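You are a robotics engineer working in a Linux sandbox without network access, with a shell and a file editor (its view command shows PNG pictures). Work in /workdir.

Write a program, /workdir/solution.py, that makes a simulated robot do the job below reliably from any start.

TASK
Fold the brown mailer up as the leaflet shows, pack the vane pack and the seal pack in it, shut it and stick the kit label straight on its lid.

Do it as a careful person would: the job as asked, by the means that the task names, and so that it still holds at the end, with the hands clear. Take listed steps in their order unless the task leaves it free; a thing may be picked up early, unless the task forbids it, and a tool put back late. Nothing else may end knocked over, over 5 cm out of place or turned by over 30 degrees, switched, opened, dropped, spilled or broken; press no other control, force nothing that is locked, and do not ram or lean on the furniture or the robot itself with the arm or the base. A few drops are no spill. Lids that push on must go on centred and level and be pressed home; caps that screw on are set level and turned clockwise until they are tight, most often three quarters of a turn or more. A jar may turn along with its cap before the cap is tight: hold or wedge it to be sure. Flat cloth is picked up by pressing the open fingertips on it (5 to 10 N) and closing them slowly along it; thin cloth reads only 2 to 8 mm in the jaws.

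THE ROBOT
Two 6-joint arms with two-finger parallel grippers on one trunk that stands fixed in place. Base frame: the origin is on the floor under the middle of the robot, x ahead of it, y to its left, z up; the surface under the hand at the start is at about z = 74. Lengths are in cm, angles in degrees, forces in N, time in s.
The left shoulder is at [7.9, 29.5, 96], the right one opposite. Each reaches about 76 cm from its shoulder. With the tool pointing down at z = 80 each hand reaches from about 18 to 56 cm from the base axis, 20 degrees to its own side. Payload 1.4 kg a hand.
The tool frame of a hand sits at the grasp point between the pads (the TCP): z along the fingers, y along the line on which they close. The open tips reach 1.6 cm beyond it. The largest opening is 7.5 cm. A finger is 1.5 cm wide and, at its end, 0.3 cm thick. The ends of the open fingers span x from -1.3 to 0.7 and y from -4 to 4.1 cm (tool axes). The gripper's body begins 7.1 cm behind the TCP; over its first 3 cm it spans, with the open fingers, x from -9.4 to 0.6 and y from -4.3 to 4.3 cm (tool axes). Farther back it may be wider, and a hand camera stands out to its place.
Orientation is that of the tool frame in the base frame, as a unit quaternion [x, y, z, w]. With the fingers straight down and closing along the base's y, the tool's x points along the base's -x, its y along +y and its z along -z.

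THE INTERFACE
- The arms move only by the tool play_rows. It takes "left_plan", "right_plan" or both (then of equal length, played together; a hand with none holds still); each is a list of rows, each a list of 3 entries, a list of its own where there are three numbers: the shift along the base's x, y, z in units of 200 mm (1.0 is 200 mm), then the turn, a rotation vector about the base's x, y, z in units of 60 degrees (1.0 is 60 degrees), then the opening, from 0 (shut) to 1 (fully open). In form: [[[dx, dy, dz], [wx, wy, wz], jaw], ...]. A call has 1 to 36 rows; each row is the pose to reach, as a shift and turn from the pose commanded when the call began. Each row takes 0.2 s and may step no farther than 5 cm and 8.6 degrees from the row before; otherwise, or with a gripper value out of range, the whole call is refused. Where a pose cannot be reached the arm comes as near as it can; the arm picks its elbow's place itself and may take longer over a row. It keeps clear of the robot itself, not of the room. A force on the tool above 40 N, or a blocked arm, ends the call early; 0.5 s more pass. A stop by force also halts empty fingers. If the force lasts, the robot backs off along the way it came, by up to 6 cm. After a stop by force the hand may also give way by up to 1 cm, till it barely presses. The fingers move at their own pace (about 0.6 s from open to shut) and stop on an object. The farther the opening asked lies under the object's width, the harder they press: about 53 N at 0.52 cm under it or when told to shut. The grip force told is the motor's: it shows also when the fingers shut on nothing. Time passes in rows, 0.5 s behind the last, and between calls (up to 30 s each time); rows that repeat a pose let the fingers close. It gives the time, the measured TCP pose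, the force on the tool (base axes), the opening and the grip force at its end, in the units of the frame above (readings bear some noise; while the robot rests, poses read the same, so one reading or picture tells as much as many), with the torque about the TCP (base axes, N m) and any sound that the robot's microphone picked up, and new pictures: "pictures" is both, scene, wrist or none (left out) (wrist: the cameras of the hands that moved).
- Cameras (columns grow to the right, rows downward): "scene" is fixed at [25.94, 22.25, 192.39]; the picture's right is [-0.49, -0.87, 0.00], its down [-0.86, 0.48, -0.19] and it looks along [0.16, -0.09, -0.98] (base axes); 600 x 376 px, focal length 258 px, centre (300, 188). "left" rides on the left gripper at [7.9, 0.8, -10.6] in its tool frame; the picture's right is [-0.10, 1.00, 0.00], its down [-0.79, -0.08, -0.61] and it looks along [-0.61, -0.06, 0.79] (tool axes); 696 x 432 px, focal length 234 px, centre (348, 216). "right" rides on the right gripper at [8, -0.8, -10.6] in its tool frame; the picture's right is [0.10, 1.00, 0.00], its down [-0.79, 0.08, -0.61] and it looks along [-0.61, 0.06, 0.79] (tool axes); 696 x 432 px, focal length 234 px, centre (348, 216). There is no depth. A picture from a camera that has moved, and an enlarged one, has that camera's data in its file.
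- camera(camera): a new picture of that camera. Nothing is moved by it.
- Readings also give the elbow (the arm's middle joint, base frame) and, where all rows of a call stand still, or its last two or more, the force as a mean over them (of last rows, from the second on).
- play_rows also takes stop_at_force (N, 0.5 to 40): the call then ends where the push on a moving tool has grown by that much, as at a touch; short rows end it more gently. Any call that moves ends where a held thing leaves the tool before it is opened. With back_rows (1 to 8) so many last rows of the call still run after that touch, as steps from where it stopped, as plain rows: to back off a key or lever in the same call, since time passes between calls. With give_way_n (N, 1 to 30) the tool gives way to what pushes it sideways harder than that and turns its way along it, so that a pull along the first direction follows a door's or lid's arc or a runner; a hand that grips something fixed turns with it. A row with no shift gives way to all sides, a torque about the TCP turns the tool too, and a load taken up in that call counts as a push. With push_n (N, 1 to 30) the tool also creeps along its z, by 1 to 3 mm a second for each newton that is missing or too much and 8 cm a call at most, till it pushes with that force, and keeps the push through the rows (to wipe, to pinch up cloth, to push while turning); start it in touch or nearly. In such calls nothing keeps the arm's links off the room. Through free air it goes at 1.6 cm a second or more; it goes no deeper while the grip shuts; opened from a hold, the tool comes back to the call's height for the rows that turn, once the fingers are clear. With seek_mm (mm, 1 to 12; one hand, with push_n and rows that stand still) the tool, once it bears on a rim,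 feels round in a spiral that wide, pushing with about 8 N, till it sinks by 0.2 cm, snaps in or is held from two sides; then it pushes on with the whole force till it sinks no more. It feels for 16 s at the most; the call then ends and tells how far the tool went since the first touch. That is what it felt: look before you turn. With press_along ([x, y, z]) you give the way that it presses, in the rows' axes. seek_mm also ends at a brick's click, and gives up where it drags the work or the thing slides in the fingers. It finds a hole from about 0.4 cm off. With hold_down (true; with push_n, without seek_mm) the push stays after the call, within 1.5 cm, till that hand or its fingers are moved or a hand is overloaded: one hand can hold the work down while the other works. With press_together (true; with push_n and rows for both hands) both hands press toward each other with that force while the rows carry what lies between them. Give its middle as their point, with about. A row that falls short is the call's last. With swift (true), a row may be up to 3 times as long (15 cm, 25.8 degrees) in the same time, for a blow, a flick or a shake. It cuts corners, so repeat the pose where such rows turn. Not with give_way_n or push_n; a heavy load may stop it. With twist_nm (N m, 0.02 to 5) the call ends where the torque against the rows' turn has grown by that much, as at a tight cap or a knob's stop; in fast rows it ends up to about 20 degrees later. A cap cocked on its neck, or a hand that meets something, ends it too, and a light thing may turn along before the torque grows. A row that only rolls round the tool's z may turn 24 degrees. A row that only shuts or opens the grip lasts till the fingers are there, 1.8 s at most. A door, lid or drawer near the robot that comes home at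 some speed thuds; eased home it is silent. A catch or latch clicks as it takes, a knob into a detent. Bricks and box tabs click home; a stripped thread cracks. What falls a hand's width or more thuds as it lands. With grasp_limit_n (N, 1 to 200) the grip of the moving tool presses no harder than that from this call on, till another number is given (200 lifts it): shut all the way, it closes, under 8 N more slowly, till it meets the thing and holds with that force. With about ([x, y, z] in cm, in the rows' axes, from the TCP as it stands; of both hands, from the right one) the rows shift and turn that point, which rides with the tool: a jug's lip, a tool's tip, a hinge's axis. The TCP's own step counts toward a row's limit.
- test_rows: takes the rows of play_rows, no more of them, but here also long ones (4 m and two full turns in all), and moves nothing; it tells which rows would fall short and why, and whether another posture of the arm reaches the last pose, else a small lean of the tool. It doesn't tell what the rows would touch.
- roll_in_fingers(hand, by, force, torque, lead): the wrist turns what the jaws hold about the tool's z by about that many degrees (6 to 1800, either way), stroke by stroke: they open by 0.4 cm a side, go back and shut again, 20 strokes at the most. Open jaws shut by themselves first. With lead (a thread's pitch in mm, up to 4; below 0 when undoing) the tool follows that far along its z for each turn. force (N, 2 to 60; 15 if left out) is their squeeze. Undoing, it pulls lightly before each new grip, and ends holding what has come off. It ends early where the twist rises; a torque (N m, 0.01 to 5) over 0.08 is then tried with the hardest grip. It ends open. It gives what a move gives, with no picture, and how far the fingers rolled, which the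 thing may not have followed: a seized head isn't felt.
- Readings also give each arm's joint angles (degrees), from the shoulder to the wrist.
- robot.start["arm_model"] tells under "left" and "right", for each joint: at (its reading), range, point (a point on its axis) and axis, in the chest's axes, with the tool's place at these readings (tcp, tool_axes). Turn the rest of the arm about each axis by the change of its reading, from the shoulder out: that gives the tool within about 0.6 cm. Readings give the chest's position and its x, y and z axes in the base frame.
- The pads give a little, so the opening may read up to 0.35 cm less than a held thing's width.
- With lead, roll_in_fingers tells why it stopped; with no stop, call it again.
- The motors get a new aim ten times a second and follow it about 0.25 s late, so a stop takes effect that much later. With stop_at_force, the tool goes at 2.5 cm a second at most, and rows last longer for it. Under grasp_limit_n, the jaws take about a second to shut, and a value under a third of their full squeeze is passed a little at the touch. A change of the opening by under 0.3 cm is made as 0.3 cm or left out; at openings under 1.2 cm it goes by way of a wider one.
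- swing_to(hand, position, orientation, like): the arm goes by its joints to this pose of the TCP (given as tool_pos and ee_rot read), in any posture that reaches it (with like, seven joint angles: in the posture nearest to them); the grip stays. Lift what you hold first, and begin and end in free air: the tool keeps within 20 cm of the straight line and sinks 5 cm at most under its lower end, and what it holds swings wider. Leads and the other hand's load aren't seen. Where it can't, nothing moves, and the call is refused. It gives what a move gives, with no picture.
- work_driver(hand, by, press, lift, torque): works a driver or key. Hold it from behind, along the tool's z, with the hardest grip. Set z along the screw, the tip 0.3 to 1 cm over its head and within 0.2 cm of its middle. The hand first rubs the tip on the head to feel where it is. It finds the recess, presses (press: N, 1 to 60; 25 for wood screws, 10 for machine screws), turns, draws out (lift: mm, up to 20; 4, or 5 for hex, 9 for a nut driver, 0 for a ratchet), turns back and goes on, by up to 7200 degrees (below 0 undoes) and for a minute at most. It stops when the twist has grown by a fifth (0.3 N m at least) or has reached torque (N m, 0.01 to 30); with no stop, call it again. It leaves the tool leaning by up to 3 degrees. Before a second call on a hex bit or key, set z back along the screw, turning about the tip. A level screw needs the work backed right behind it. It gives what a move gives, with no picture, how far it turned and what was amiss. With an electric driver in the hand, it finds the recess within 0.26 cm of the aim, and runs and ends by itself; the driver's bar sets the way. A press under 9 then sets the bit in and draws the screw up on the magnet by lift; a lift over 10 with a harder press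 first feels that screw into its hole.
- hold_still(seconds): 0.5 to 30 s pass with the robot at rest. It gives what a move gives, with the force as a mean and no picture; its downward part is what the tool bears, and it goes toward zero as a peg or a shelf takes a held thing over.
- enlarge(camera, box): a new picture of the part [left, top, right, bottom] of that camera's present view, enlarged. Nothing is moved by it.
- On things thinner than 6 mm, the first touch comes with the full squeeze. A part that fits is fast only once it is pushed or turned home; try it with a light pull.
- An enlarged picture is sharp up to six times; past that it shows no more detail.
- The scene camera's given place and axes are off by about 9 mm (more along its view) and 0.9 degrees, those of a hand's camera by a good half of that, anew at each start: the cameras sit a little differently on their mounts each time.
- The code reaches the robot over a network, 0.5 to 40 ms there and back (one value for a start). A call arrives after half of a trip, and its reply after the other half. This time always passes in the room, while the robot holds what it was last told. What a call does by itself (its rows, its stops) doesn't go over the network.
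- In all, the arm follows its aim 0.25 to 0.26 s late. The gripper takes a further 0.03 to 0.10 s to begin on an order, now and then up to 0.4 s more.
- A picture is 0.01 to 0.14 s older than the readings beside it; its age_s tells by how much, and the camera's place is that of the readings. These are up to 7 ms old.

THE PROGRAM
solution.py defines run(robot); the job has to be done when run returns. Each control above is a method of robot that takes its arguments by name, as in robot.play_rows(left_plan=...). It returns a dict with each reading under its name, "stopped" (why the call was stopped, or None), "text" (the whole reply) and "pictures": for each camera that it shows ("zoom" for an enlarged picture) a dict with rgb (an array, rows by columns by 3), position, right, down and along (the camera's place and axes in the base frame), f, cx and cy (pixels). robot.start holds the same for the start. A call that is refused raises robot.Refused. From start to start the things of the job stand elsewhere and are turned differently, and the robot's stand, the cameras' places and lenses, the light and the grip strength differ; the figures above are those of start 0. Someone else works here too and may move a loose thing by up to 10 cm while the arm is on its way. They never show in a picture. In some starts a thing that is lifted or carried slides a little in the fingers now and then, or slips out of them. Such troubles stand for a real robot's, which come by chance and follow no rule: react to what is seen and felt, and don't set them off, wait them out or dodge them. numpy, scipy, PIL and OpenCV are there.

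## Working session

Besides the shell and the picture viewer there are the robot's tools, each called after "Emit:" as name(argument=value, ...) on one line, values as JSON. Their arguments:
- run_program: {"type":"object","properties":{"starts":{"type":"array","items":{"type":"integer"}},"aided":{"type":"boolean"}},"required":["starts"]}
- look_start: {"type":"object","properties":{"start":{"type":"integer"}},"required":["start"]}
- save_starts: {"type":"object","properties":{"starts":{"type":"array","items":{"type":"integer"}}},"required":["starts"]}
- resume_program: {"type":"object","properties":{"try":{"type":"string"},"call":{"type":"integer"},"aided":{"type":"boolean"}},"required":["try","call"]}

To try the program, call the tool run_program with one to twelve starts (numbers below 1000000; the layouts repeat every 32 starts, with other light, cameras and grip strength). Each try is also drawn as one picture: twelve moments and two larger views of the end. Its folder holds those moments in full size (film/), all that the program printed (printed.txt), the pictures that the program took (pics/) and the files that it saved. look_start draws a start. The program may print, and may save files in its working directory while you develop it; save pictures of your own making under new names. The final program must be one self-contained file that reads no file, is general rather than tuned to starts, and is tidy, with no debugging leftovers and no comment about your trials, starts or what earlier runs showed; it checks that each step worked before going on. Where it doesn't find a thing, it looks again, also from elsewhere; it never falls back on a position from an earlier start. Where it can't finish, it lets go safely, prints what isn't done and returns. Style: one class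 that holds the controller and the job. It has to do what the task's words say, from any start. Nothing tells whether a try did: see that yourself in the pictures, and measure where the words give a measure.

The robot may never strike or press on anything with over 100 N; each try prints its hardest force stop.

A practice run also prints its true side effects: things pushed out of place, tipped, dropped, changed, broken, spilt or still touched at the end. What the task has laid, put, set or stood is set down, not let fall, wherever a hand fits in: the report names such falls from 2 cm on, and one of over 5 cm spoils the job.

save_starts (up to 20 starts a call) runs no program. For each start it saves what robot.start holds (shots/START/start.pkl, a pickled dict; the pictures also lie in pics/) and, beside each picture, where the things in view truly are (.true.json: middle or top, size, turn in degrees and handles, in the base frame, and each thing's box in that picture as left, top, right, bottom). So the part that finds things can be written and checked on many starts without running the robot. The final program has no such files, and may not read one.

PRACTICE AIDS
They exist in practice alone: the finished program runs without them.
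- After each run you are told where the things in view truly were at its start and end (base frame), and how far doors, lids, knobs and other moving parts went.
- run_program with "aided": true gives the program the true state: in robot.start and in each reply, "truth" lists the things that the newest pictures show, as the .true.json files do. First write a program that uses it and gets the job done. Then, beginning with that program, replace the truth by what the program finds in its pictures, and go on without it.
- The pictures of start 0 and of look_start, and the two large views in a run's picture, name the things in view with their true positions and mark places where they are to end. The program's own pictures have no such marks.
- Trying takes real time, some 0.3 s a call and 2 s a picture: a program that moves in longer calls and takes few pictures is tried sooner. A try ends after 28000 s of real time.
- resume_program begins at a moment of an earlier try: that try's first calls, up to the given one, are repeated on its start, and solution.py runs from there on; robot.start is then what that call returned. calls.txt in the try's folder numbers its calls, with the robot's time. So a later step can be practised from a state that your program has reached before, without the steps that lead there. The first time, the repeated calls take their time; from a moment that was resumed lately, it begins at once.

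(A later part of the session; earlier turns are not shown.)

View /workdir/m.png

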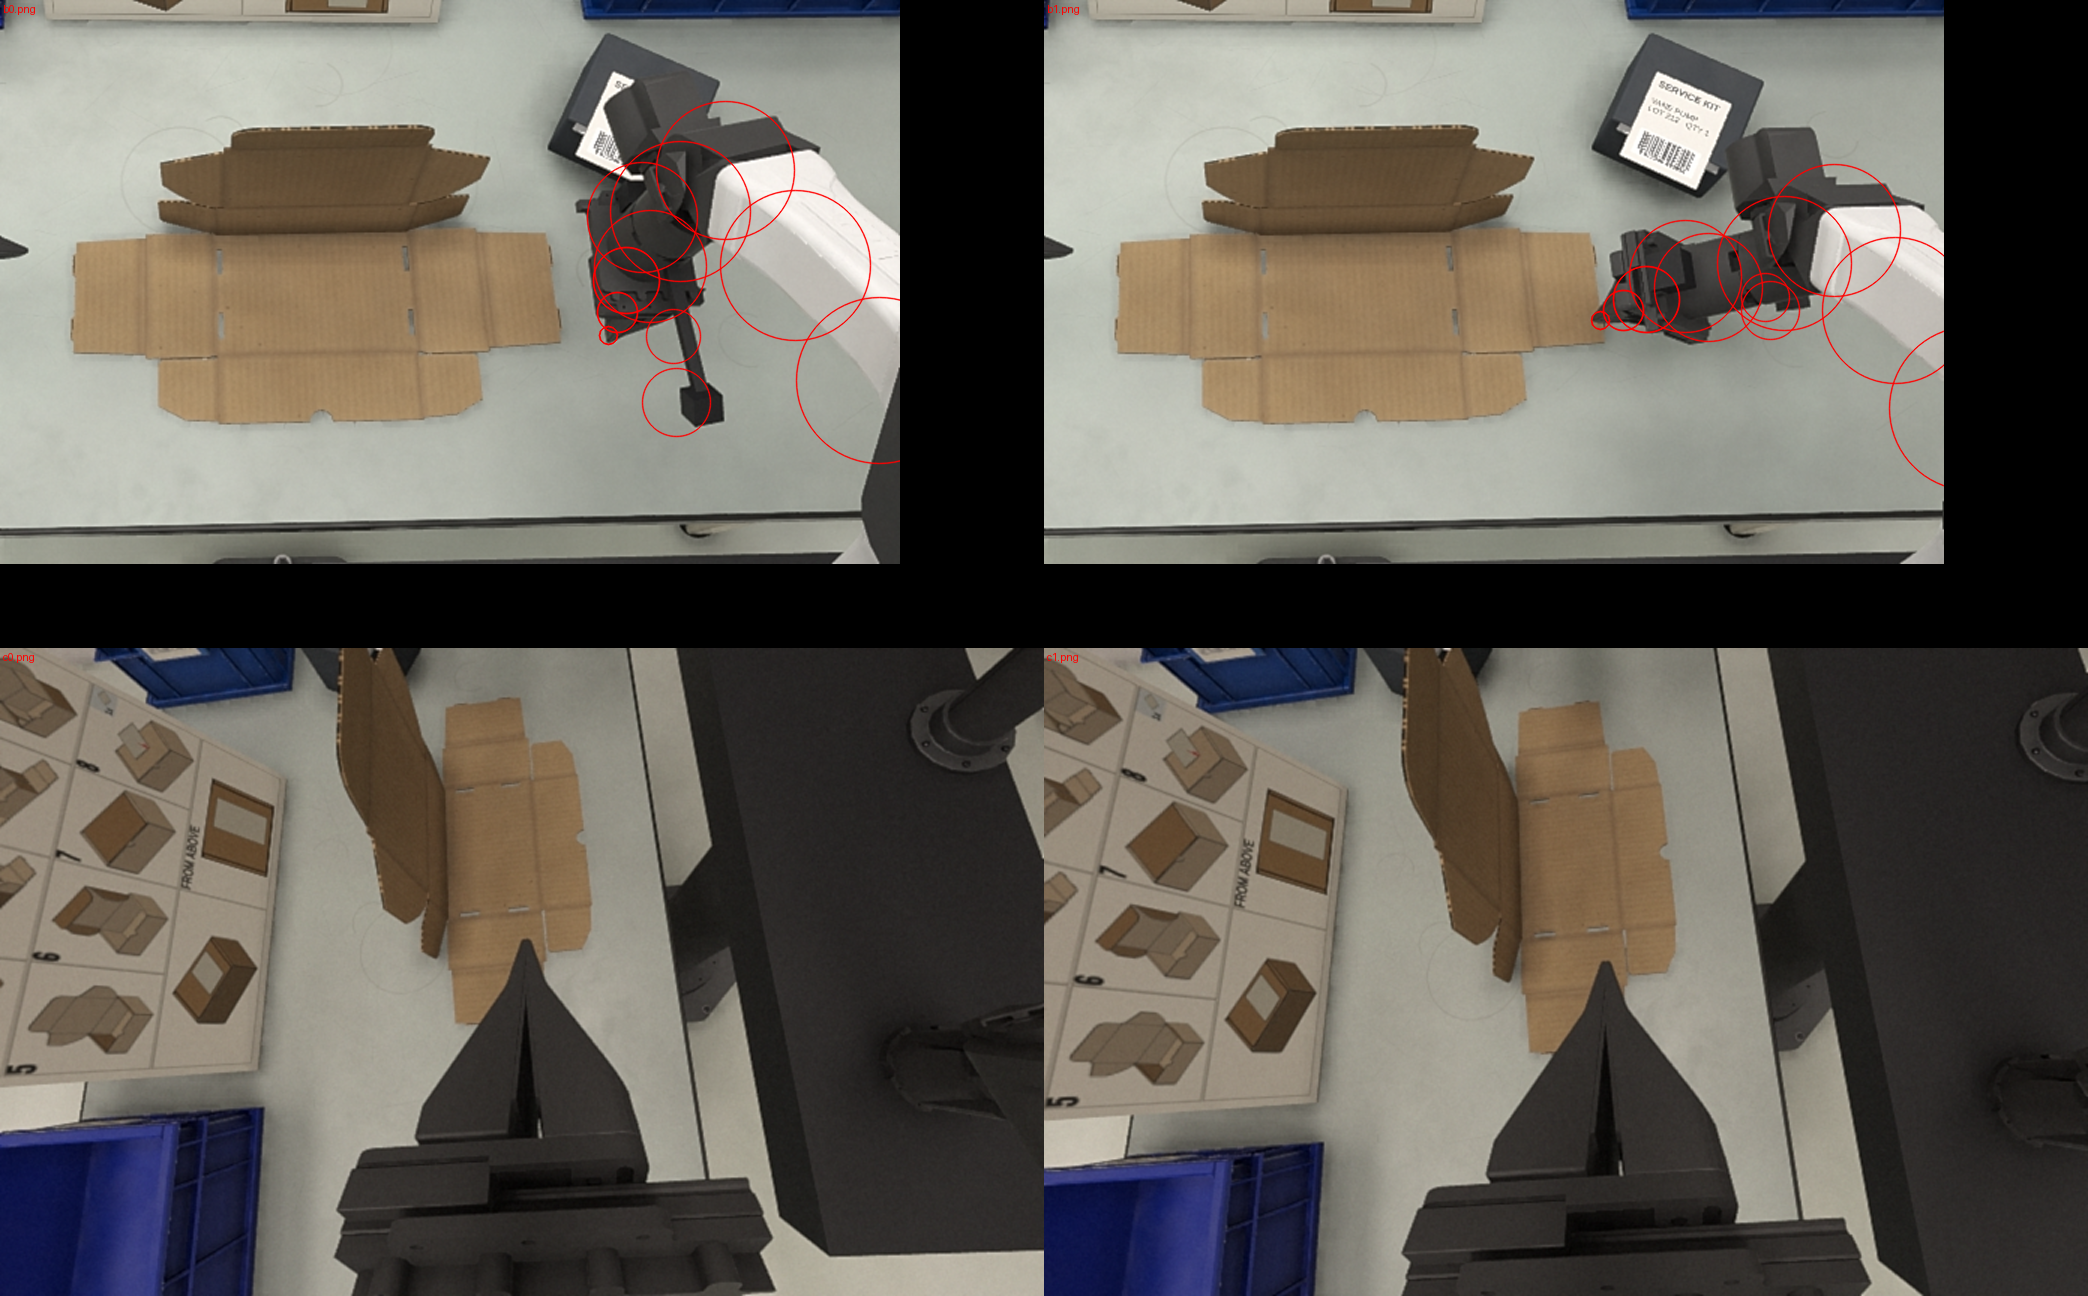

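```bash
cd /workdir; ls; wc -l src/*.py; cat src/a_head.py src/b_motion.py
```

```text
dev
dump.py
geo.py
m.png
mk.py
mk.sh
mont.py
o.sh
pics
runs
shots
solution.py
src
start0
  142 src/a_head.py
  275 src/b_motion.py
  226 src/c_vision.py
  111 src/d_things.py
  184 src/e_slide.py
   73 src/f_packs.py
  162 src/g_fold.py
   57 src/harness.py
 1230 total
"""Fold a roll-end mailer, pack two packs in it, shut it and label it, with two soft arms.

Lengths are in cm, angles in degrees and forces in N. Box axes: x along the front wall, y from the
front wall toward the lid, z up, with the origin on the table under the middle of the bottom.
"""
from collections import namedtuple

import cv2
import numpy as np
from scipy.ndimage import distance_transform_edt, map_coordinates, minimum_filter
from scipy.sparse.csgraph import dijkstra
from scipy.spatial import KDTree
from scipy.spatial.transform import Rotation

TABLE = 74.0
CARD = 0.3
HANDS = ('left', 'right')
SIDE = {'left': 1, 'right': -1}
OTHER = {'left': 'right', 'right': 'left'}
DOWN = np.diag([-1.0, 1.0, -1.0])
UP = np.array([0.0, 0.0, 1.0])

PACKS = {'seal pack': (7.0, 5.2, 1.7), 'vane pack': (5.8, 4.6, 1.8)}
LABEL = (10.0, 7.6, 7.5)
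FEEDER = (12.0, 11.8, 7.5)
ROOM_CORNER, ROOM_SIZE = np.array([0, -70, TABLE]), (90, 145, 40)

# The arm: links from the shoulder outward, joint limits, stiffness (N m / rad) and the lag by friction.
SHOULDER, UPPER_ARM, FOREARM = (2.0, 0, 0), (0, 0, 26.4), (-6.0, 0, 24.5)
WRIST, GRIPPER = (0, 0, 7.39), (4.39, 0, 16.63)
JOINT_LOW = np.array([-140, -88, 24, -88, -88, -118])
JOINT_HIGH = np.array([140, 118, 175, 88, 88, 118])
STIFFNESS = np.array([80.0, 80, 80, 12, 14, 10])
FRICTION = np.array([0.15, 0.33, 0.2, 0.28, 0.19, 0.21])
USUAL_POSTURE = np.array([0.0, 30, 100, 50, 0, 0])
JAW_SPAN = 7.5
FINGER_END = 1.6

# Balls (x, y, z, radius; tool axes) that enclose a finger and the rest of a hand.
FINGER_BALLS = np.array([(0, 0, 0.8, 0.8), (-1.2, 0, -2, 1.7), (-3, 0, -5, 2.7)])
HAND_BALLS = np.array([(-2.5, 0, -10, 4.3), (-6.5, 0, -10, 4.3), (8, 0, -10.6, 2.5), (3.5, 0, -12, 2),
                       (-4.4, 0, -16.6, 5)])

# A place for a hand: TCP, tool axes, opening (0 to 1) and the force that the fingertip exerts.
Pose = namedtuple('Pose', 'point axes jaw force')

# A panel of the flat blank: the panel it hangs on, a point of its crease, the direction from the
# crease to its free edge, and its outline.
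Panel = namedtuple('Panel', 'parent crease outward outline')


def blank_panels():
    """The panels of the mailer, each after the one that it hangs on."""
    def both(half):
        return half + [(-x, y) for x, y in half[::-1]]

    panels = {
        'bottom': Panel(None, None, None, both([(9.8, -6.15), (9.8, 6.15)])),
        'front': Panel('bottom', (0, -6.15), (0, -1),
                       both([(0.4, -11.6), (1.1, -12.65), (9.5, -12.65), (9.5, -6.15)])),
        'back': Panel('bottom', (0, 6.15), (0, 1), both([(9.5, 6.15), (9.5, 12.65)])),
        'lid': Panel('back', (0, 12.65), (0, 1), both([(8.7, 12.65), (8.7, 24.6)])),
        'flap': Panel('lid', (0, 24.6), (0, 1), both([(8.2, 24.6), (8.2, 28.2), (7.55, 29.75), (6.0, 30.4)])),
    }
    ear = [(9.5, 6.4), (14.85, 6.4), (15.25, 6.85), (15.25, 10.85), (12.7, 12.2), (9.5, 12.4)]
    wing = [(8.7, 12.85), (9.9, 13.25), (11.4, 14.05), (12.8, 15.6), (14.25, 17.85), (14.25, 21.9), (8.7, 23.9)]
    for side, sign in SIDE.items():
        for name, parent, outline in (
                ('front ear', 'front', [(x, -y) for x, y in ear]),
                ('back ear', 'back', ear),
                ('wing', 'lid', wing),
                ('outer', 'bottom', [(9.8, -6.27), (16.32, -6.27), (16.32, 6.27), (9.8, 6.27)]),
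                ('top', side + ' outer', [(16.32, -5.87), (17, -5.87), (17, 5.87), (16.32, 5.87)]),
                ('inner', side + ' top', [(17, -5.85), (23.3, -5.55), (23.3, 5.55), (17, 5.85)])):
            outline = [(-sign * x, y) for x, y in outline]
            panels[f'{side} {name}'] = Panel(parent, (outline[0][0], 0), (-sign, 0), outline)
    return panels


PANELS = blank_panels()

# Where a fingertip can take the card along (right half): near a panel's corner the table rubs least.
PRESS_SPOTS = ((7, -3.5), (7, 3.5), (7.8, -10.7), (7.8, 10.7), (7, 14.5), (12.4, -9), (12.4, 9), (14, -4), (14, 4))


def lineage(name):
    """A panel and all those between it and the bottom."""
    return [name] + lineage(PANELS[name].parent) if PANELS[name].parent else []


def turn(x=0.0, y=0.0, z=0.0):
    """The rotation matrix of a rotation vector."""
    return cv2.Rodrigues(np.radians([x, y, z], dtype=float))[0]


def turn_of(matrix):
    """The rotation vector of a rotation matrix."""
    return np.degrees(Rotation.from_matrix(matrix).as_rotvec())


def wrap(angle, period=360):
    return (angle + period / 2) % period - period / 2


def heading(vector):
    return np.degrees(np.arctan2(vector[1], vector[0]))


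def polar(angle, length=1.0):
    return length * np.array([np.cos(np.radians(angle)), np.sin(np.radians(angle))])


def tool_axes(roll=0.0, lean=(0, 0)):
    """Fingers down and rolled about the vertical, then the hand's body leant toward (x, y)."""
    return turn(-lean[1], lean[0]) @ turn(z=roll) @ DOWN


class MailerJob:
    """The controller of the two arms, the vision, and the steps of the job."""

    def __init__(self, robot):
        self.robot = robot
        self.readings = robot.start
        chest = np.array(robot.start['chest position'], float)
        self.mount = {hand: chest + (6, 30 * SIDE[hand], 0) for hand in HANDS}
        # What is estimated from pictures: the box's (x, y, yaw), each crease's angle, the scene camera's
        # error, and for each arm its joint offsets, base shift and camera error.
        self.model = {name: np.zeros(1) for name in PANELS}
        self.model.update(box=np.array([40.0, 0, 0]), scene=np.zeros(6), left=np.zeros(15), right=np.zeros(15))
        self.sent = {hand: self.read_pose(hand) for hand in HANDS}
        self.goal = {hand: Pose(*self.sent[hand], self.opening(hand) / JAW_SPAN, np.zeros(3)) for hand in HANDS}
        self.slack = {hand: np.zeros(6) for hand in HANDS}
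        self.sag = {hand: np.zeros(6) for hand in HANDS}
        self.aim = {hand: self.inverse(hand, *self.sent[hand]) for hand in HANDS}
        self.edges = self.edge_samples()
        self.surface = self.surface_samples()
        self.things = {}
        self.backdrop = np.zeros(ROOM_SIZE[:2], bool)
        self.rehearsal = None
        self.table_tint = 1.0
        self.map_room()

    # ------------------------------------------------------------------ kinematics

    def forward(self, hand, joints):
        """The TCP and tool axes of a posture, and a point and the axis of each joint."""
        swivel = turn(z=joints[0])
        upper, fore, link = (swivel @ turn(y=pitch) for pitch in np.cumsum(joints[1:4]))
        shoulder = self.mount[hand] + swivel @ SHOULDER
        elbow = shoulder + upper @ UPPER_ARM
        wrist = elbow + fore @ FOREARM
        centre = wrist + link @ WRIST
        axes = link @ turn(x=joints[4]) @ turn(z=joints[5])
        pivots = np.array([self.mount[hand], shoulder, elbow, wrist, centre, centre])
        spindles = np.array([UP, swivel[:, 1], swivel[:, 1], swivel[:, 1], link[:, 0], axes[:, 2]])
        return centre + axes @ GRIPPER, axes, pivots, spindles

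    def inverse(self, hand, point, axes):
        """The posture that puts the tool at a pose; the arm is stretched if that is too far."""
        centre = point - axes @ GRIPPER - self.mount[hand]
        swivel = heading(centre)
        local = turn(z=-swivel) @ axes
        pitch = heading((local[2, 2], local[0, 2])) % 360
        swing = -np.degrees(np.arcsin(np.clip(local[1, 2], -1, 1)))
        roll = heading((turn(y=pitch) @ turn(x=swing)).T @ local[:, 0])
        wrist = np.array([centre[2], np.hypot(*centre[:2]) - SHOULDER[0]]) - polar(pitch, WRIST[2])
        upper, fore = np.linalg.norm(UPPER_ARM), np.linalg.norm(FOREARM)
        bend = np.degrees(np.arccos(np.clip((wrist @ wrist - upper ** 2 - fore ** 2) / (2 * upper * fore), -1, 1)))
        shoulder = heading(wrist) - heading(polar(bend, fore) + (upper, 0))
        elbow = bend - heading((FOREARM[2], FOREARM[0]))
        return np.array([swivel, shoulder, elbow, pitch - shoulder - elbow, swing, roll])

    def base_shift(self, hand):
        """The shift of an arm's base that goes with its estimated joint offsets."""
        offsets, shift = self.model[hand][:6], self.model[hand][6:9]
        return shift + self.forward(hand, USUAL_POSTURE)[0] - self.forward(hand, USUAL_POSTURE + offsets)[0]

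    def true_pose(self, hand, point, axes):
        """Where the tool truly is when the motors read this pose."""
        point, axes = self.forward(hand, self.inverse(hand, point, axes) + self.model[hand][:6])[:2]
        return point + self.base_shift(hand), axes

    def posture(self, hand, pose):
        """The joint aims that put the tool truly at a pose while the fingertip exerts its force."""
        joints = self.inverse(hand, pose.point - self.base_shift(hand), pose.axes)
        point, axes, pivots, spindles = self.forward(hand, joints)
        torques = np.cross(spindles, point + FINGER_END * axes[:, 2] - pivots) @ pose.force / 100
        return joints - self.model[hand][:6] + np.degrees(torques / STIFFNESS)

    def margin(self, hand, pose):
        """How many degrees the nearest joint stays off its limit at a pose; below 0 is out of reach."""
        joints = self.posture(hand, pose)
        return min((joints - JOINT_LOW).min(), (JOINT_HIGH - joints).min())

    def balls(self, hand, pose):
        """The centres and radii of balls that enclose a hand and its forearm at a pose."""
        spread = np.array([0, pose.jaw * JAW_SPAN / 2, 0, 0])
        balls = np.vstack([FINGER_BALLS + spread, FINGER_BALLS - spread, HAND_BALLS])
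        elbow, wrist = self.forward(hand, self.inverse(hand, pose.point, pose.axes))[2][2:4]
        return (np.vstack([pose.point + balls[:, :3] @ pose.axes.T, np.linspace(wrist, elbow, 4)[:3]]),
                np.r_[balls[:, 3], [4.5] * 3])

    @staticmethod
    def gap(first, second):
        """The room between two sets of balls."""
        return (np.linalg.norm(first[0][:, None] - second[0], axis=2) - first[1][:, None] - second[1]).min()

    def ease(self, hand, pose, card=None):
        """How well a pose can be taken, in cm: the least of its joint margin / 3 and its room to other things.

        `card` is a tree of points of the mailer that the hand has to keep clear of, too.
        """
        centres, radii = self.balls(hand, pose)
        room = self.room_at(centres)
        if card is not None:
            room = np.minimum(room, card.query(centres)[0])
        return min(self.margin(hand, pose) / 3, (room - radii).min())

    # ------------------------------------------------------------------ readings and poses

    def read_pose(self, hand):
        return (np.array(self.readings[hand + '_tool_pos'], float),
                Rotation.from_quat(self.readings[hand + '_ee_rot']).as_matrix())

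    def opening(self, hand):
        return self.readings[hand + '_grip_width']

    def fingertip(self, hand):
        """The true place of the point midway between the ends of the fingers."""
        point, axes = self.true_pose(hand, *self.read_pose(hand))
        return point + FINGER_END * axes[:, 2]

    def box_frame(self):
        x, y, yaw = self.model['box']
        return np.array([x, y, TABLE]), turn(z=yaw)

    def in_box(self, point):
        origin, axes = self.box_frame()
        return (point - origin) @ axes

    @staticmethod
    def pose(tip, axes, jaw=0.0, force=(0, 0, 0), on=(0, 0)):
        """The pose that brings the point `on` (tool x, y) at the fingers' end to `tip`."""
        return Pose(np.asarray(tip, float) - axes @ (*on, FINGER_END), axes, jaw, np.asarray(force, float))

    @staticmethod
    def tip_of(pose):
        return pose.point + FINGER_END * pose.axes[:, 2]

    def box_pose(self, tip, roll=0.0, lean=(0, 0), jaw=0.0, force=(0, 0, 0), on=(0, 0)):
        """A pose given in the box's axes."""
        origin, axes = self.box_frame()
        return self.pose(origin + axes @ tip, axes @ tool_axes(roll, lean), jaw, axes @ force, on)

    def carried(self, pose, box):
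        """The pose that lies as this one does to the box, once the box is at (x, y, yaw)."""
        origin, axes = self.box_frame()
        spin = turn(z=box[2]) @ axes.T
        return Pose((*box[:2], TABLE) + spin @ (pose.point - origin), spin @ pose.axes, pose.jaw, spin @ pose.force)

    @staticmethod
    def shifted(pose, shift):
        """The pose moved by a shift, and exerting no force."""
        return pose._replace(point=pose.point + shift, force=np.zeros(3))

    # ------------------------------------------------------------------ motion

    def move(self, step=3.0, dwell=0, **paths):
        """Lead one or both hands along straight lines through lists of poses, `step` cm a row at most."""
        paths = {hand: [path] if isinstance(path, Pose) else path for hand, path in paths.items()}
        if self.rehearsal is not None:
            self.rehearsal += [(hand, pose) for hand, path in paths.items() for pose in path]
            self.goal.update({hand: path[-1] for hand, path in paths.items()})
            return
        rows = {hand: [self.goal[hand]] for hand in paths}
        for index in range(max(map(len, paths.values()))):
            legs = {hand: (rows[hand][-1], path[min(index, len(path) - 1)]) for hand, path in paths.items()}
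            swings = {hand: turn_of(end.axes @ start.axes.T) for hand, (start, end) in legs.items()}
            count = max(max(np.linalg.norm(end.point - start.point) / step,
                            np.linalg.norm(swings[hand]) / min(7.0, 3 + 3 * step),
                            np.linalg.norm(end.force - start.force) / (3 + 4 * step),
                            1) for hand, (start, end) in legs.items())
            for share in np.linspace(0, 1, int(np.ceil(count - 1e-6)) + 1)[1:]:
                for hand, (start, end) in legs.items():
                    rows[hand].append(Pose(start.point + share * (end.point - start.point),
                                           turn(*share * swings[hand]) @ start.axes,
                                           start.jaw + share * (end.jaw - start.jaw),
                                           start.force + share * (end.force - start.force)))
        self.play({hand: poses[1:] + poses[-1:] * dwell for hand, poses in rows.items()})

    def play(self, rows):
        """Send true poses to the motors, in as many calls as they need."""
        if min(self.margin(hand, pose) for hand, poses in rows.items() for pose in poses[-1:]) < -4:
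            raise RuntimeError('a pose is out of reach')
        aims = self.spaced({hand: [self.motor_aim(hand, pose) for pose in poses] for hand, poses in rows.items()})
        while any(aims.values()):
            plans = {hand: [[((point - self.sent[hand][0]) / 20).tolist(),
                             (turn_of(axes @ self.sent[hand][1].T) / 60).tolist(), float(np.clip(jaw, 0, 1))]
                            for point, axes, jaw in aims[hand][:36]] for hand in aims}
            count = min(next((index for index, row in enumerate(plan) if np.linalg.norm(row[1]) > 2.7), len(plan))
                        for plan in plans.values())
            self.readings = self.robot.play_rows(**{hand + '_plan': plan[:count] for hand, plan in plans.items()})
            if self.readings['stopped'] or 'out of reach' in self.readings['text']:
                self.stand_where_stopped()
                raise RuntimeError(f'a move was cut short ({self.readings["stopped"] or "out of reach"})')
            for hand in aims:
                self.sent[hand] = aims[hand][count - 1][:2]
                aims[hand] = aims[hand][count:]
        self.goal.update({hand: poses[-1] for hand, poses in rows.items()})

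    def motor_aim(self, hand, pose):
        """What to command next for a pose: each joint is led by its friction, in the way that it moves."""
        joints = self.posture(hand, pose) + self.sag[hand]
        self.slack[hand] = np.clip(self.slack[hand] + 2 * (joints - self.aim[hand]), -FRICTION, FRICTION)
        self.aim[hand] = joints
        return *self.forward(hand, np.clip(joints + self.slack[hand], JOINT_LOW, JOINT_HIGH))[:2], pose.jaw

    def trim(self, *hands):
        """In free air, make up for what the joints' readings still lack."""
        self.wait(0.5)
        for hand in hands:
            lack = self.posture(hand, self.goal[hand]) - self.inverse(hand, *self.read_pose(hand))
            self.sag[hand] = np.clip(self.sag[hand] + lack, -1, 1)
        self.move(dwell=1, **{hand: self.goal[hand] for hand in hands})

    def spaced(self, aims):
        """The same aims, with rows put in wherever one would step too far."""
        rows = {hand: [(*self.sent[hand], self.goal[hand].jaw)] for hand in aims}
        for ends in zip(*aims.values()):
            legs = [(rows[hand][-1], end, turn_of(end[1] @ rows[hand][-1][1].T)) for hand, end in zip(aims, ends)]
            count = 1 + int(max(max(np.linalg.norm(end[0] - start[0]) / 4.8, np.linalg.norm(swing) / 8.3)
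                                for start, end, swing in legs))
            for share in np.arange(1, count + 1) / count:
                for hand, (start, end, swing) in zip(aims, legs):
                    rows[hand].append((start[0] + share * (end[0] - start[0]),
                                       turn(*share * swing) @ start[1], end[2]))
        return {hand: poses[1:] for hand, poses in rows.items()}

    def wait(self, seconds):
        if self.rehearsal is None:
            self.readings = self.robot.hold_still(seconds=seconds)

    def stand_where_stopped(self):
        """After a stop the robot takes the measured poses as the commanded ones; so does the program."""
        for hand in HANDS:
            self.sent[hand] = self.read_pose(hand)
            self.goal[hand] = Pose(*self.true_pose(hand, *self.sent[hand]), self.goal[hand].jaw, np.zeros(3))

    def route(self, hand, start, end, other, load=0.0):
        """The cost and the poses of the best way through free air; `other` is the other hand's balls.

        The way runs by the joints between places over or behind its two ends. `load` is the radius of a held thing.
        """
        def retreats(pose):
            shifts = [UP * height for height in (4, 10, 18, 27)] + [-pose.axes[:, 2] * way for way in (6, 14)]
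            return [self.shifted(pose, shift) for shift in shifts]

        card = KDTree(self.card_points())
        stops = [start, end, self.home(hand)] + retreats(start) + retreats(end)
        postures = [np.clip(self.inverse(hand, *stop[:2]), JOINT_LOW + 3, JOINT_HIGH - 3) for stop in stops]

        def leg(first, last):
            count = 1 + int(max(np.linalg.norm(stops[last].point - stops[first].point) / 3.5,
                                np.abs(postures[last] - postures[first]).max() / 12))
            jaw = max(start.jaw, end.jaw) if first and last != 1 else stops[int(first > 0)].jaw
            return [Pose(*self.forward(hand, joints)[:2], jaw, np.zeros(3))
                    for joints in np.linspace(postures[first], postures[last], count + 1)[1:]]

        def toll(pose):
            centres, radii = self.balls(hand, pose)
            centres, radii = np.vstack([centres, pose.point]), np.r_[radii, load]
            room = np.minimum.reduce([self.room_at(centres), card.query(centres)[0], centres[:, 2] - TABLE + 1.5])
            return 1 + max(3 - min((room - radii).min(), self.gap((centres, radii), other) - 3), 0) ** 3

        costs = np.array([[np.linalg.norm(last.point - first.point) / 4 + 1 for last in stops] for first in stops])
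        legs = {}
        while True:
            lengths, before = dijkstra(costs, indices=0, return_predecessors=True)
            way = [1]
            while way[0]:
                way.insert(0, before[way[0]])
            pairs = list(zip(way, way[1:]))
            if all(pair in legs for pair in pairs):
                return lengths[1], [pose for pair in pairs for pose in legs[pair]][:-1] + [end]
            for pair in set(pairs) - set(legs):
                legs[pair] = leg(*pair)
                costs[pair] = 1 + sum(map(toll, legs[pair]))

    def travel(self, load=0.0, **ends):
        """Bring one or both hands to poses in free air, clear of each other and of all things."""
        if self.rehearsal is not None:
            self.move(**ends)
            return
        options = []
        for order in dict.fromkeys((tuple(ends), tuple(ends)[::-1])):
            places, paths, total = dict(self.goal), {}, 0
            for hand in order:
                other = OTHER[hand]
                cost, paths[hand] = self.route(hand, places[hand], ends[hand], self.balls(other, places[other]), load)
                places[hand], total = ends[hand], total + cost
            options.append((total, paths))
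        paths = min(options, key=lambda option: option[0])[1]
        self.sag.update({hand: np.zeros(6) for hand in ends})
        gaps = [self.gap(*(self.balls(hand, ([self.goal[hand]] + paths.get(hand, []))[:count + 1][-1]) for hand in HANDS))
                for count in range(1 + max(map(len, paths.values())))]
        if min(gaps) >= min(gaps[0], gaps[-1], 6):
            self.move(step=4.5, **paths)
        else:
            for hand, path in paths.items():
                self.move(step=4.5, **{hand: path})

    def home(self, hand):
        """The pose in which a hand is out of the scene camera's view of the work."""
        return self.pose((27, 44 * SIDE[hand], TABLE + 24), DOWN, self.goal[hand].jaw)

    def park(self, *hands):
        self.travel(**{hand: self.home(hand) for hand in hands or HANDS})
```

```bash
cd /workdir; cat src/g_fold.py; cat src/harness.py; cat mk.py
```

```text
    # ------------------------------------------------------------------ folding

    @staticmethod
    def spring(angle, length):
        """The moment (N cm) with which a crease of some length resists being folded to an angle."""
        return 0.046 * length * min(angle, 0.48 * angle + 5)

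    def plane(self, outward, along, camera, aside=0.0):
        """A maker of poses in the upright plane that leads from the box at a heading, `along` to its left.

        The flat of the fingers faces the box, the camera is to the plane's left (1) or right (-1), and
        the hand leans toward the camera by `aside`. The maker takes the place (out, up) of the point of
        the fingers that touches, how far the hand tilts outward, the force (out, up), and how far that
        point lies from the fingers' end.
        """
        origin, axes = self.box_frame()
        out = axes @ (*polar(outward), 0)
        left = np.cross(UP, out)
        upright = turn(*-camera * aside * out) @ axes @ tool_axes(outward - 90 * camera)

        def at(place, tilt, force=(0, 0), up=0.0, jaw=0.0, face=1):
            tilted = turn(*tilt * left)
            touch = origin + along * left + place[0] * out + place[1] * UP
            tip = touch + tilted @ (face * (0.3 + 0.21 * up) * out - up * UP)
            return self.pose(tip, tilted @ upright, jaw, force[0] * out + force[1] * UP)
        return at

    def hold_pose(self, hand, x, lean=30):
        """The pose in which a hand comes in over its own side wall and presses on the bottom."""
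        side = SIDE[hand]
        return self.box_pose((-side * x, 0, CARD), 0 if side > 0 else 180, (-side * lean, -5), force=-18 * UP)

    def hold(self, **poses):
        """Press the mailer to the table."""
        self.move(step=0.7, **{hand: [pose._replace(force=np.zeros(3)), pose] for hand, pose in poses.items()})

    def withdraw(self, hand, distance):
        """Draw a hand back along its fingers."""
        pose = self.goal[hand]
        self.move(step=2, **{hand: [self.shifted(pose, 0), self.shifted(pose, -distance * pose.axes[:, 2])]})

    def hinge(self, name):
        """A point of a panel's crease and the axis about which it folds, in the base frame."""
        panel = PANELS[name]
        point, axes = self.on_panel(panel.parent, (*panel.crease, CARD / 2))
        return point, axes @ (panel.outward[1], -panel.outward[0], 0)

    def bear(self, hand, name, bent, angle, seconds):
        """Hold a panel at an angle until its crease has taken a set; `bent` gives the hand's pose for an angle."""
        if self.rehearsal is not None:
            return
        point, axis = self.hinge(name)
        aim = angle
        for pause in (0.5, 0.5, 0.1 * seconds, 0.2 * seconds, 0.3 * seconds):
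            self.wait(pause)
            got, wanted = (np.cross(axis, tip - point) for tip in (self.fingertip(hand), self.tip_of(bent(angle))))
            aim = np.clip(aim + heading((got @ wanted, np.cross(got, wanted) @ axis)), angle - 30, angle + 25)
            self.move(step=0.5, **{hand: bent(aim)})
            self.note(f'bear {aim:.0f}', hand)
        self.wait(0.4 * seconds)

    @staticmethod
    def chain_end(crease, widths, angles):
        """Where (out, up) a row of panels ends when each is bent by an angle against the one before."""
        return (crease, 0) + sum(polar(angle, width) for angle, width in zip(np.cumsum(angles), widths))

    def pry(self, hand, at, crease, widths, angles, length):
        """Raise the free edge of flat panels by friction, so far that it stays off the table afterwards."""
        def bent(share, press, off=0.0):
            end = self.chain_end(crease, widths, share * np.array(angles))
            chord = heading(end - (crease, 0))
            lift = self.spring(share * angles[0], length) / sum(widths)
            return at(end + (off, 0), -3 - 0.5 * share * sum(angles), polar(chord + 90, lift) - polar(chord, press))

        edge = crease + sum(widths)
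        self.move(step=0.5, **{hand: [at((edge + 0.9, 0), -3, (0, -3)), at((edge, 0), -3, (-4, -4)),
                                      at((edge, 0), -3, (-13, -4))]})
        self.move(step=0.7, **{hand: [bent(share, 9.5) for share in np.linspace(0.1, 1, 10)]})
        self.wait(4)
        self.note('pried', hand, cam=hand)
        self.move(step=1, **{hand: [bent(0.7, 7), bent(0.45, 3), bent(0.35, 0, 1.5), at((edge + 1.5, 3), 0)]})

    def fold_pose(self, at, crease, radius, length, angle, tilt):
        """The fingertip on the outer face of a panel that is bent to an angle."""
        return at((crease, CARD / 2) + polar(angle, radius) + polar(angle - 90, CARD / 2), tilt,
                  (polar(angle + 90) - polar(angle, 0.2)) * self.spring(angle, length) / radius)

    def raise_lid(self):
        """Pry the flap up, pinch it and draw the lid upright, taut, so that it is the back wall that bends."""
        at = self.plane(90, 0, 1, 10)
        on_lid, on_bottom = (self.box_pose((0, y, CARD), 0, (0, -40), force=-18 * UP) for y in (16, 3))
        self.travel(left=at((31.3, 2), -3), right=self.shifted(on_lid, 2 * UP))
        self.hold(right=on_lid)
        self.pry('left', at, 24.6, (5.8,), (45,), 16.4)
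        self.move(right=[self.shifted(on_lid, 2 * UP), self.shifted(on_bottom, 2 * UP)])
        self.hold(right=on_bottom)

        def drawn(angle, pull=10, jaw=0.0, beyond=0.0):
            end = self.chain_end(6.15, (6.5, 14.7 + beyond), (angle, 0.2 * angle))
            force = polar(1.15 * angle, pull) + polar(1.15 * angle + 90, self.spring(angle, 19) / 21 * (pull > 0))
            return at(end, min(90 - 1.2 * angle, 60), force, jaw=jaw, face=0)

        self.move(step=1.5, left=[at((33, 2.5), 60, jaw=0.45, face=0), at((31, 2.1), 60, jaw=0.45, face=0), at((27.4, 2), 60, jaw=0.45, face=0)])
        self.note('around', 'left')
        self.move(dwell=4, left=self.goal['left']._replace(jaw=0.0))
        self.note('pinched', 'left')
        self.move(step=1.5, left=[drawn(angle) for angle in range(10, 41, 10)])
        self.note('40', 'left', 'right')
        self.move(step=1.5, left=[drawn(angle) for angle in range(50, 71, 10)])
        self.wait(6)
        self.note('70', 'left', 'right')
        self.move(step=1.5, left=[drawn(60, 6), drawn(50, 3), drawn(40, 0)])
        self.move(dwell=2, left=drawn(40, 0, 0.6))
        self.move(left=drawn(40, 0, 0.6, 6))
        self.note('let go', 'left')

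    def raise_back_wall(self):
        """Reach in under the lid and over-fold the back wall."""
        at = self.plane(90, 0, 1, 10)
        on_bottom = self.box_pose((0, -3.5, CARD), 0, (0, -52), force=-18 * UP)
        self.move(left=[at((30, 10), 60), at((28, 3), 68)], right=[self.shifted(self.goal['right'], 2 * UP), self.shifted(on_bottom, 2 * UP)])
        self.hold(right=on_bottom)

        def bent(angle, share=1.0):
            return self.fold_pose(at, 6.15, 4.8, 19 * share, angle, np.clip(140 - angle, 25, 68))

        self.move(step=2, left=[at((16, 2), 68)])
        self.move(step=1, left=[at((11, 2), 68), bent(45, 0.5)])
        self.note('under', 'left')
        self.move(step=0.8, left=[bent(angle) for angle in range(55, 86, 10)])
        self.move(step=0.8, left=[bent(angle) for angle in range(95, 150, 9)])
        self.bear('left', 'back', bent, 148, 25)
        self.move(step=1.2, left=[bent(angle, (angle - 85) / 80) for angle in range(135, 84, -10)] + [at((12, 6), 50), at((18, 12), 30)])
        self.note('done', 'left')
        self.withdraw('right', 10)
        self.model['back'][0], self.model['flap'][0] = 88, 12

    def raise_front_wall(self):
        """Pry the front wall up and over-fold it."""
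        at = self.plane(-90, -3, -1, 25)
        hold = self.box_pose((5, 2, CARD), 180, (42, -5), force=-22 * UP)
        self.travel(left=at((13.6, 2), -3), right=self.shifted(hold, 2 * UP))
        self.hold(right=hold)
        self.pry('left', at, 6.15, (6.5,), (45,), 19)
        self.note('pry', 'left', 'right')

        def bent(angle, share=1.0):
            return self.fold_pose(at, 6.15, 5, 19 * share, angle, np.interp(angle, (75, 120), (22, 35)))

        self.move(step=1, left=[at((13.5, 2.2), 12, up=1.5)] + [
            at((6.15, 0) + polar(angle, 6.5), tilt, polar(angle + 90, 0.14 * (angle - 20)) - polar(angle, press), up=1.5)
            for angle, tilt, press in ((20, 12, 3), (20, 12, 8), (30, 12, 8), (40, 12, 6), (50, 14, 4), (60, 17, 3), (70, 20, 2))])
        self.note('70', 'left', 'right')
        self.move(step=0.8, left=[bent(angle) for angle in range(79, 110, 10)])
        self.note('109', 'left', 'right')
        self.move(step=0.8, left=[bent(angle) for angle in range(119, 150, 10)])
        self.bear('left', 'front', bent, 148, 25)
        self.move(step=1.2, left=[bent(angle, (angle - 85) / 80) for angle in range(135, 84, -10)] + [at((9, 6), 20), at((9, 10), 10)])
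        self.note('done', 'left')
        self.withdraw('right', 10)
        self.model['front'][0] = 88

# ---- development harness
import sys,pickle,base64,traceback,time
from PIL import Image
np.set_printoptions(precision=2,suppress=True,linewidth=200)
class Proxy:
    def __init__(s,r):
        s._r=r; s.start=r.start; s.Refused=r.Refused; s.n=0; s.truth={}; s.log=[]; s.note(r.start)
    def note(s,r):
        for l in r['text'].split('\n'):
            if not l.startswith(('clock','left_','right_','chest','left joints allow','right joints allow','taken','truth','stops so far')) and 'it has an f' not in l and l.strip(): print('   >>',l[:300])
        if r.get('truth'):
            s.seen=[t['name'].replace('brown mailer ','') for t in r['truth']]
            s.truth.update(zip(s.seen,r['truth']))
    def __getattr__(s,k):
        f=getattr(s._r,k)
        def g(**a):
            r=f(**a); s.n+=1; s.note(r); return r
        return g
TN={'front':'front wall','back':'back wall','lid':'lid','flap':'tuck flap'}
for _s in HANDS:
    TN.update({_s+' front ear':_s+' front ear',_s+' back ear':_s+' back ear',_s+' wing':_s+' lid wing',_s+' outer':_s+' outer wall',_s+' top':_s+' wall top',_s+' inner':_s+' inner wall'})
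def short(n): return n if ' ' not in n else ''.join(w[0] for w in n.split())
def angles(j,names=None):
    r=j.robot
    if not r.truth: return ''
    t=r.truth['brown mailer']
    return ' '.join(f"{short(n)}={r.truth[TN[n]]['now']:.0f}"+('' if TN[n] in r.seen else '?') for n in (names or TN) if TN[n] in r.truth and (names or abs(r.truth[TN[n]]['now'])>1))+f" box {t['centre'][:2]} {t['yaw']} tilt {t['tilt']}"
def show(j,tag='',hands=(),cam='scene',names=None):
    if cam: j.robot.camera(camera=cam)
    print(f"{j.readings['clock']:.0f} #{j.robot.n} {tag}",angles(j,names),*[f"{h[0]} {j.in_box(j.fingertip(h))} want {j.in_box(j.goal[h].point+1.6*j.goal[h].axes[:,2])} F {np.array(j.readings[h+'_contact_force'])@j.box_frame()[1]} w {j.opening(h)}" for h in hands])
def overlay(j,pic,name):
    o=pic['rgb'].copy()
    for c in j.faces()[1::2]:
        rim=np.concatenate([np.linspace(a,b,8) for a,b in zip(c,np.roll(c,-1,0))]); u,d=j.project(pic,rim)
        if (d>1).sum()>1: cv2.polylines(o,[np.round((u[d>1]-.5)*8).astype(np.int32)],True,(255,0,0),1,cv2.LINE_AA,3)
    Image.fromarray(o).save(name)
def checkpoint(j,name):
    j.readings=j.robot.hold_still(seconds=0.5)
    st={k:v for k,v in j.__dict__.items() if k not in('robot','readings','edges','room','surface') and not callable(v)}
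    for k in('goal',): st[k]={h:tuple(p) for h,p in st[k].items()}
    pickle.dump((st,j.robot.n,j.robot.truth),open(f'ck_{name}.pkl','wb')); print(f'CHECKPOINT {name} call {j.robot.n} clock {j.readings["clock"]}')
def run(robot):
    sys.stdout=open('out.txt','w',buffering=1); t0=time.time()
    p=Proxy(robot); j=MailerJob(p); j.note=lambda t,*h,**k: j.rehearsal is None and show(j,t,h,**k)
    if STATE:
        st,p.n,tr=pickle.loads(base64.b64decode(STATE)); p.truth=tr|p.truth; p.seen=[]; j.__dict__.update(st); j.goal={h:Pose(*v) for h,v in j.goal.items()}; j.map_room()
    try: experiment(j)
    except Exception: e=sys.exc_info(); print('EXC',repr(e[1])[:200],[(f.name,f.lineno) for f in traceback.extract_tb(e[2])][1:])
    print('real',round(time.time()-t0),'cpu',round(time.process_time()))
def draw_balls(j,name,pic,hands=HANDS):
    o=cv2.resize(pic['rgb'],None,fx=1.5,fy=1.5,interpolation=cv2.INTER_CUBIC)
    for h in hands:
        c,r=j.balls(h,Pose(*j.true_pose(h,*j.read_pose(h)),j.opening(h)/7.5,None)); u,d=j.project(pic,c)
        for a,b,e in zip(u,d,r):
            if b>3: cv2.circle(o,(int(a[0]*1.5),int(a[1]*1.5)),int(1.5*e*pic['f']/b),(255,0,0),1,cv2.LINE_AA)
    Image.fromarray(o).save(name)
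import sys,glob,base64,pickle
s=''.join(open(f).read() for f in sorted(glob.glob('src/[a-y]_*.py')))
open('dev/job.py','w').write(s)
if len(sys.argv)==1: s+=open('src/z_run.py').read()
else:
    st=''
    if len(sys.argv)>2:
        f=glob.glob(f'runs/{int(sys.argv[2]):03d}_*/ck_{sys.argv[3]}.pkl')[0]; b=open(f,'rb').read(); st=base64.b64encode(b).decode(); print('resume',f.split('/')[1],'call',pickle.loads(b)[1])
    s+=open('src/harness.py').read()+f'STATE={st!r}\n'+open('dev/'+sys.argv[1]+'.py').read()
compile(s,'s','exec'); open('solution.py','w').write(s)
```

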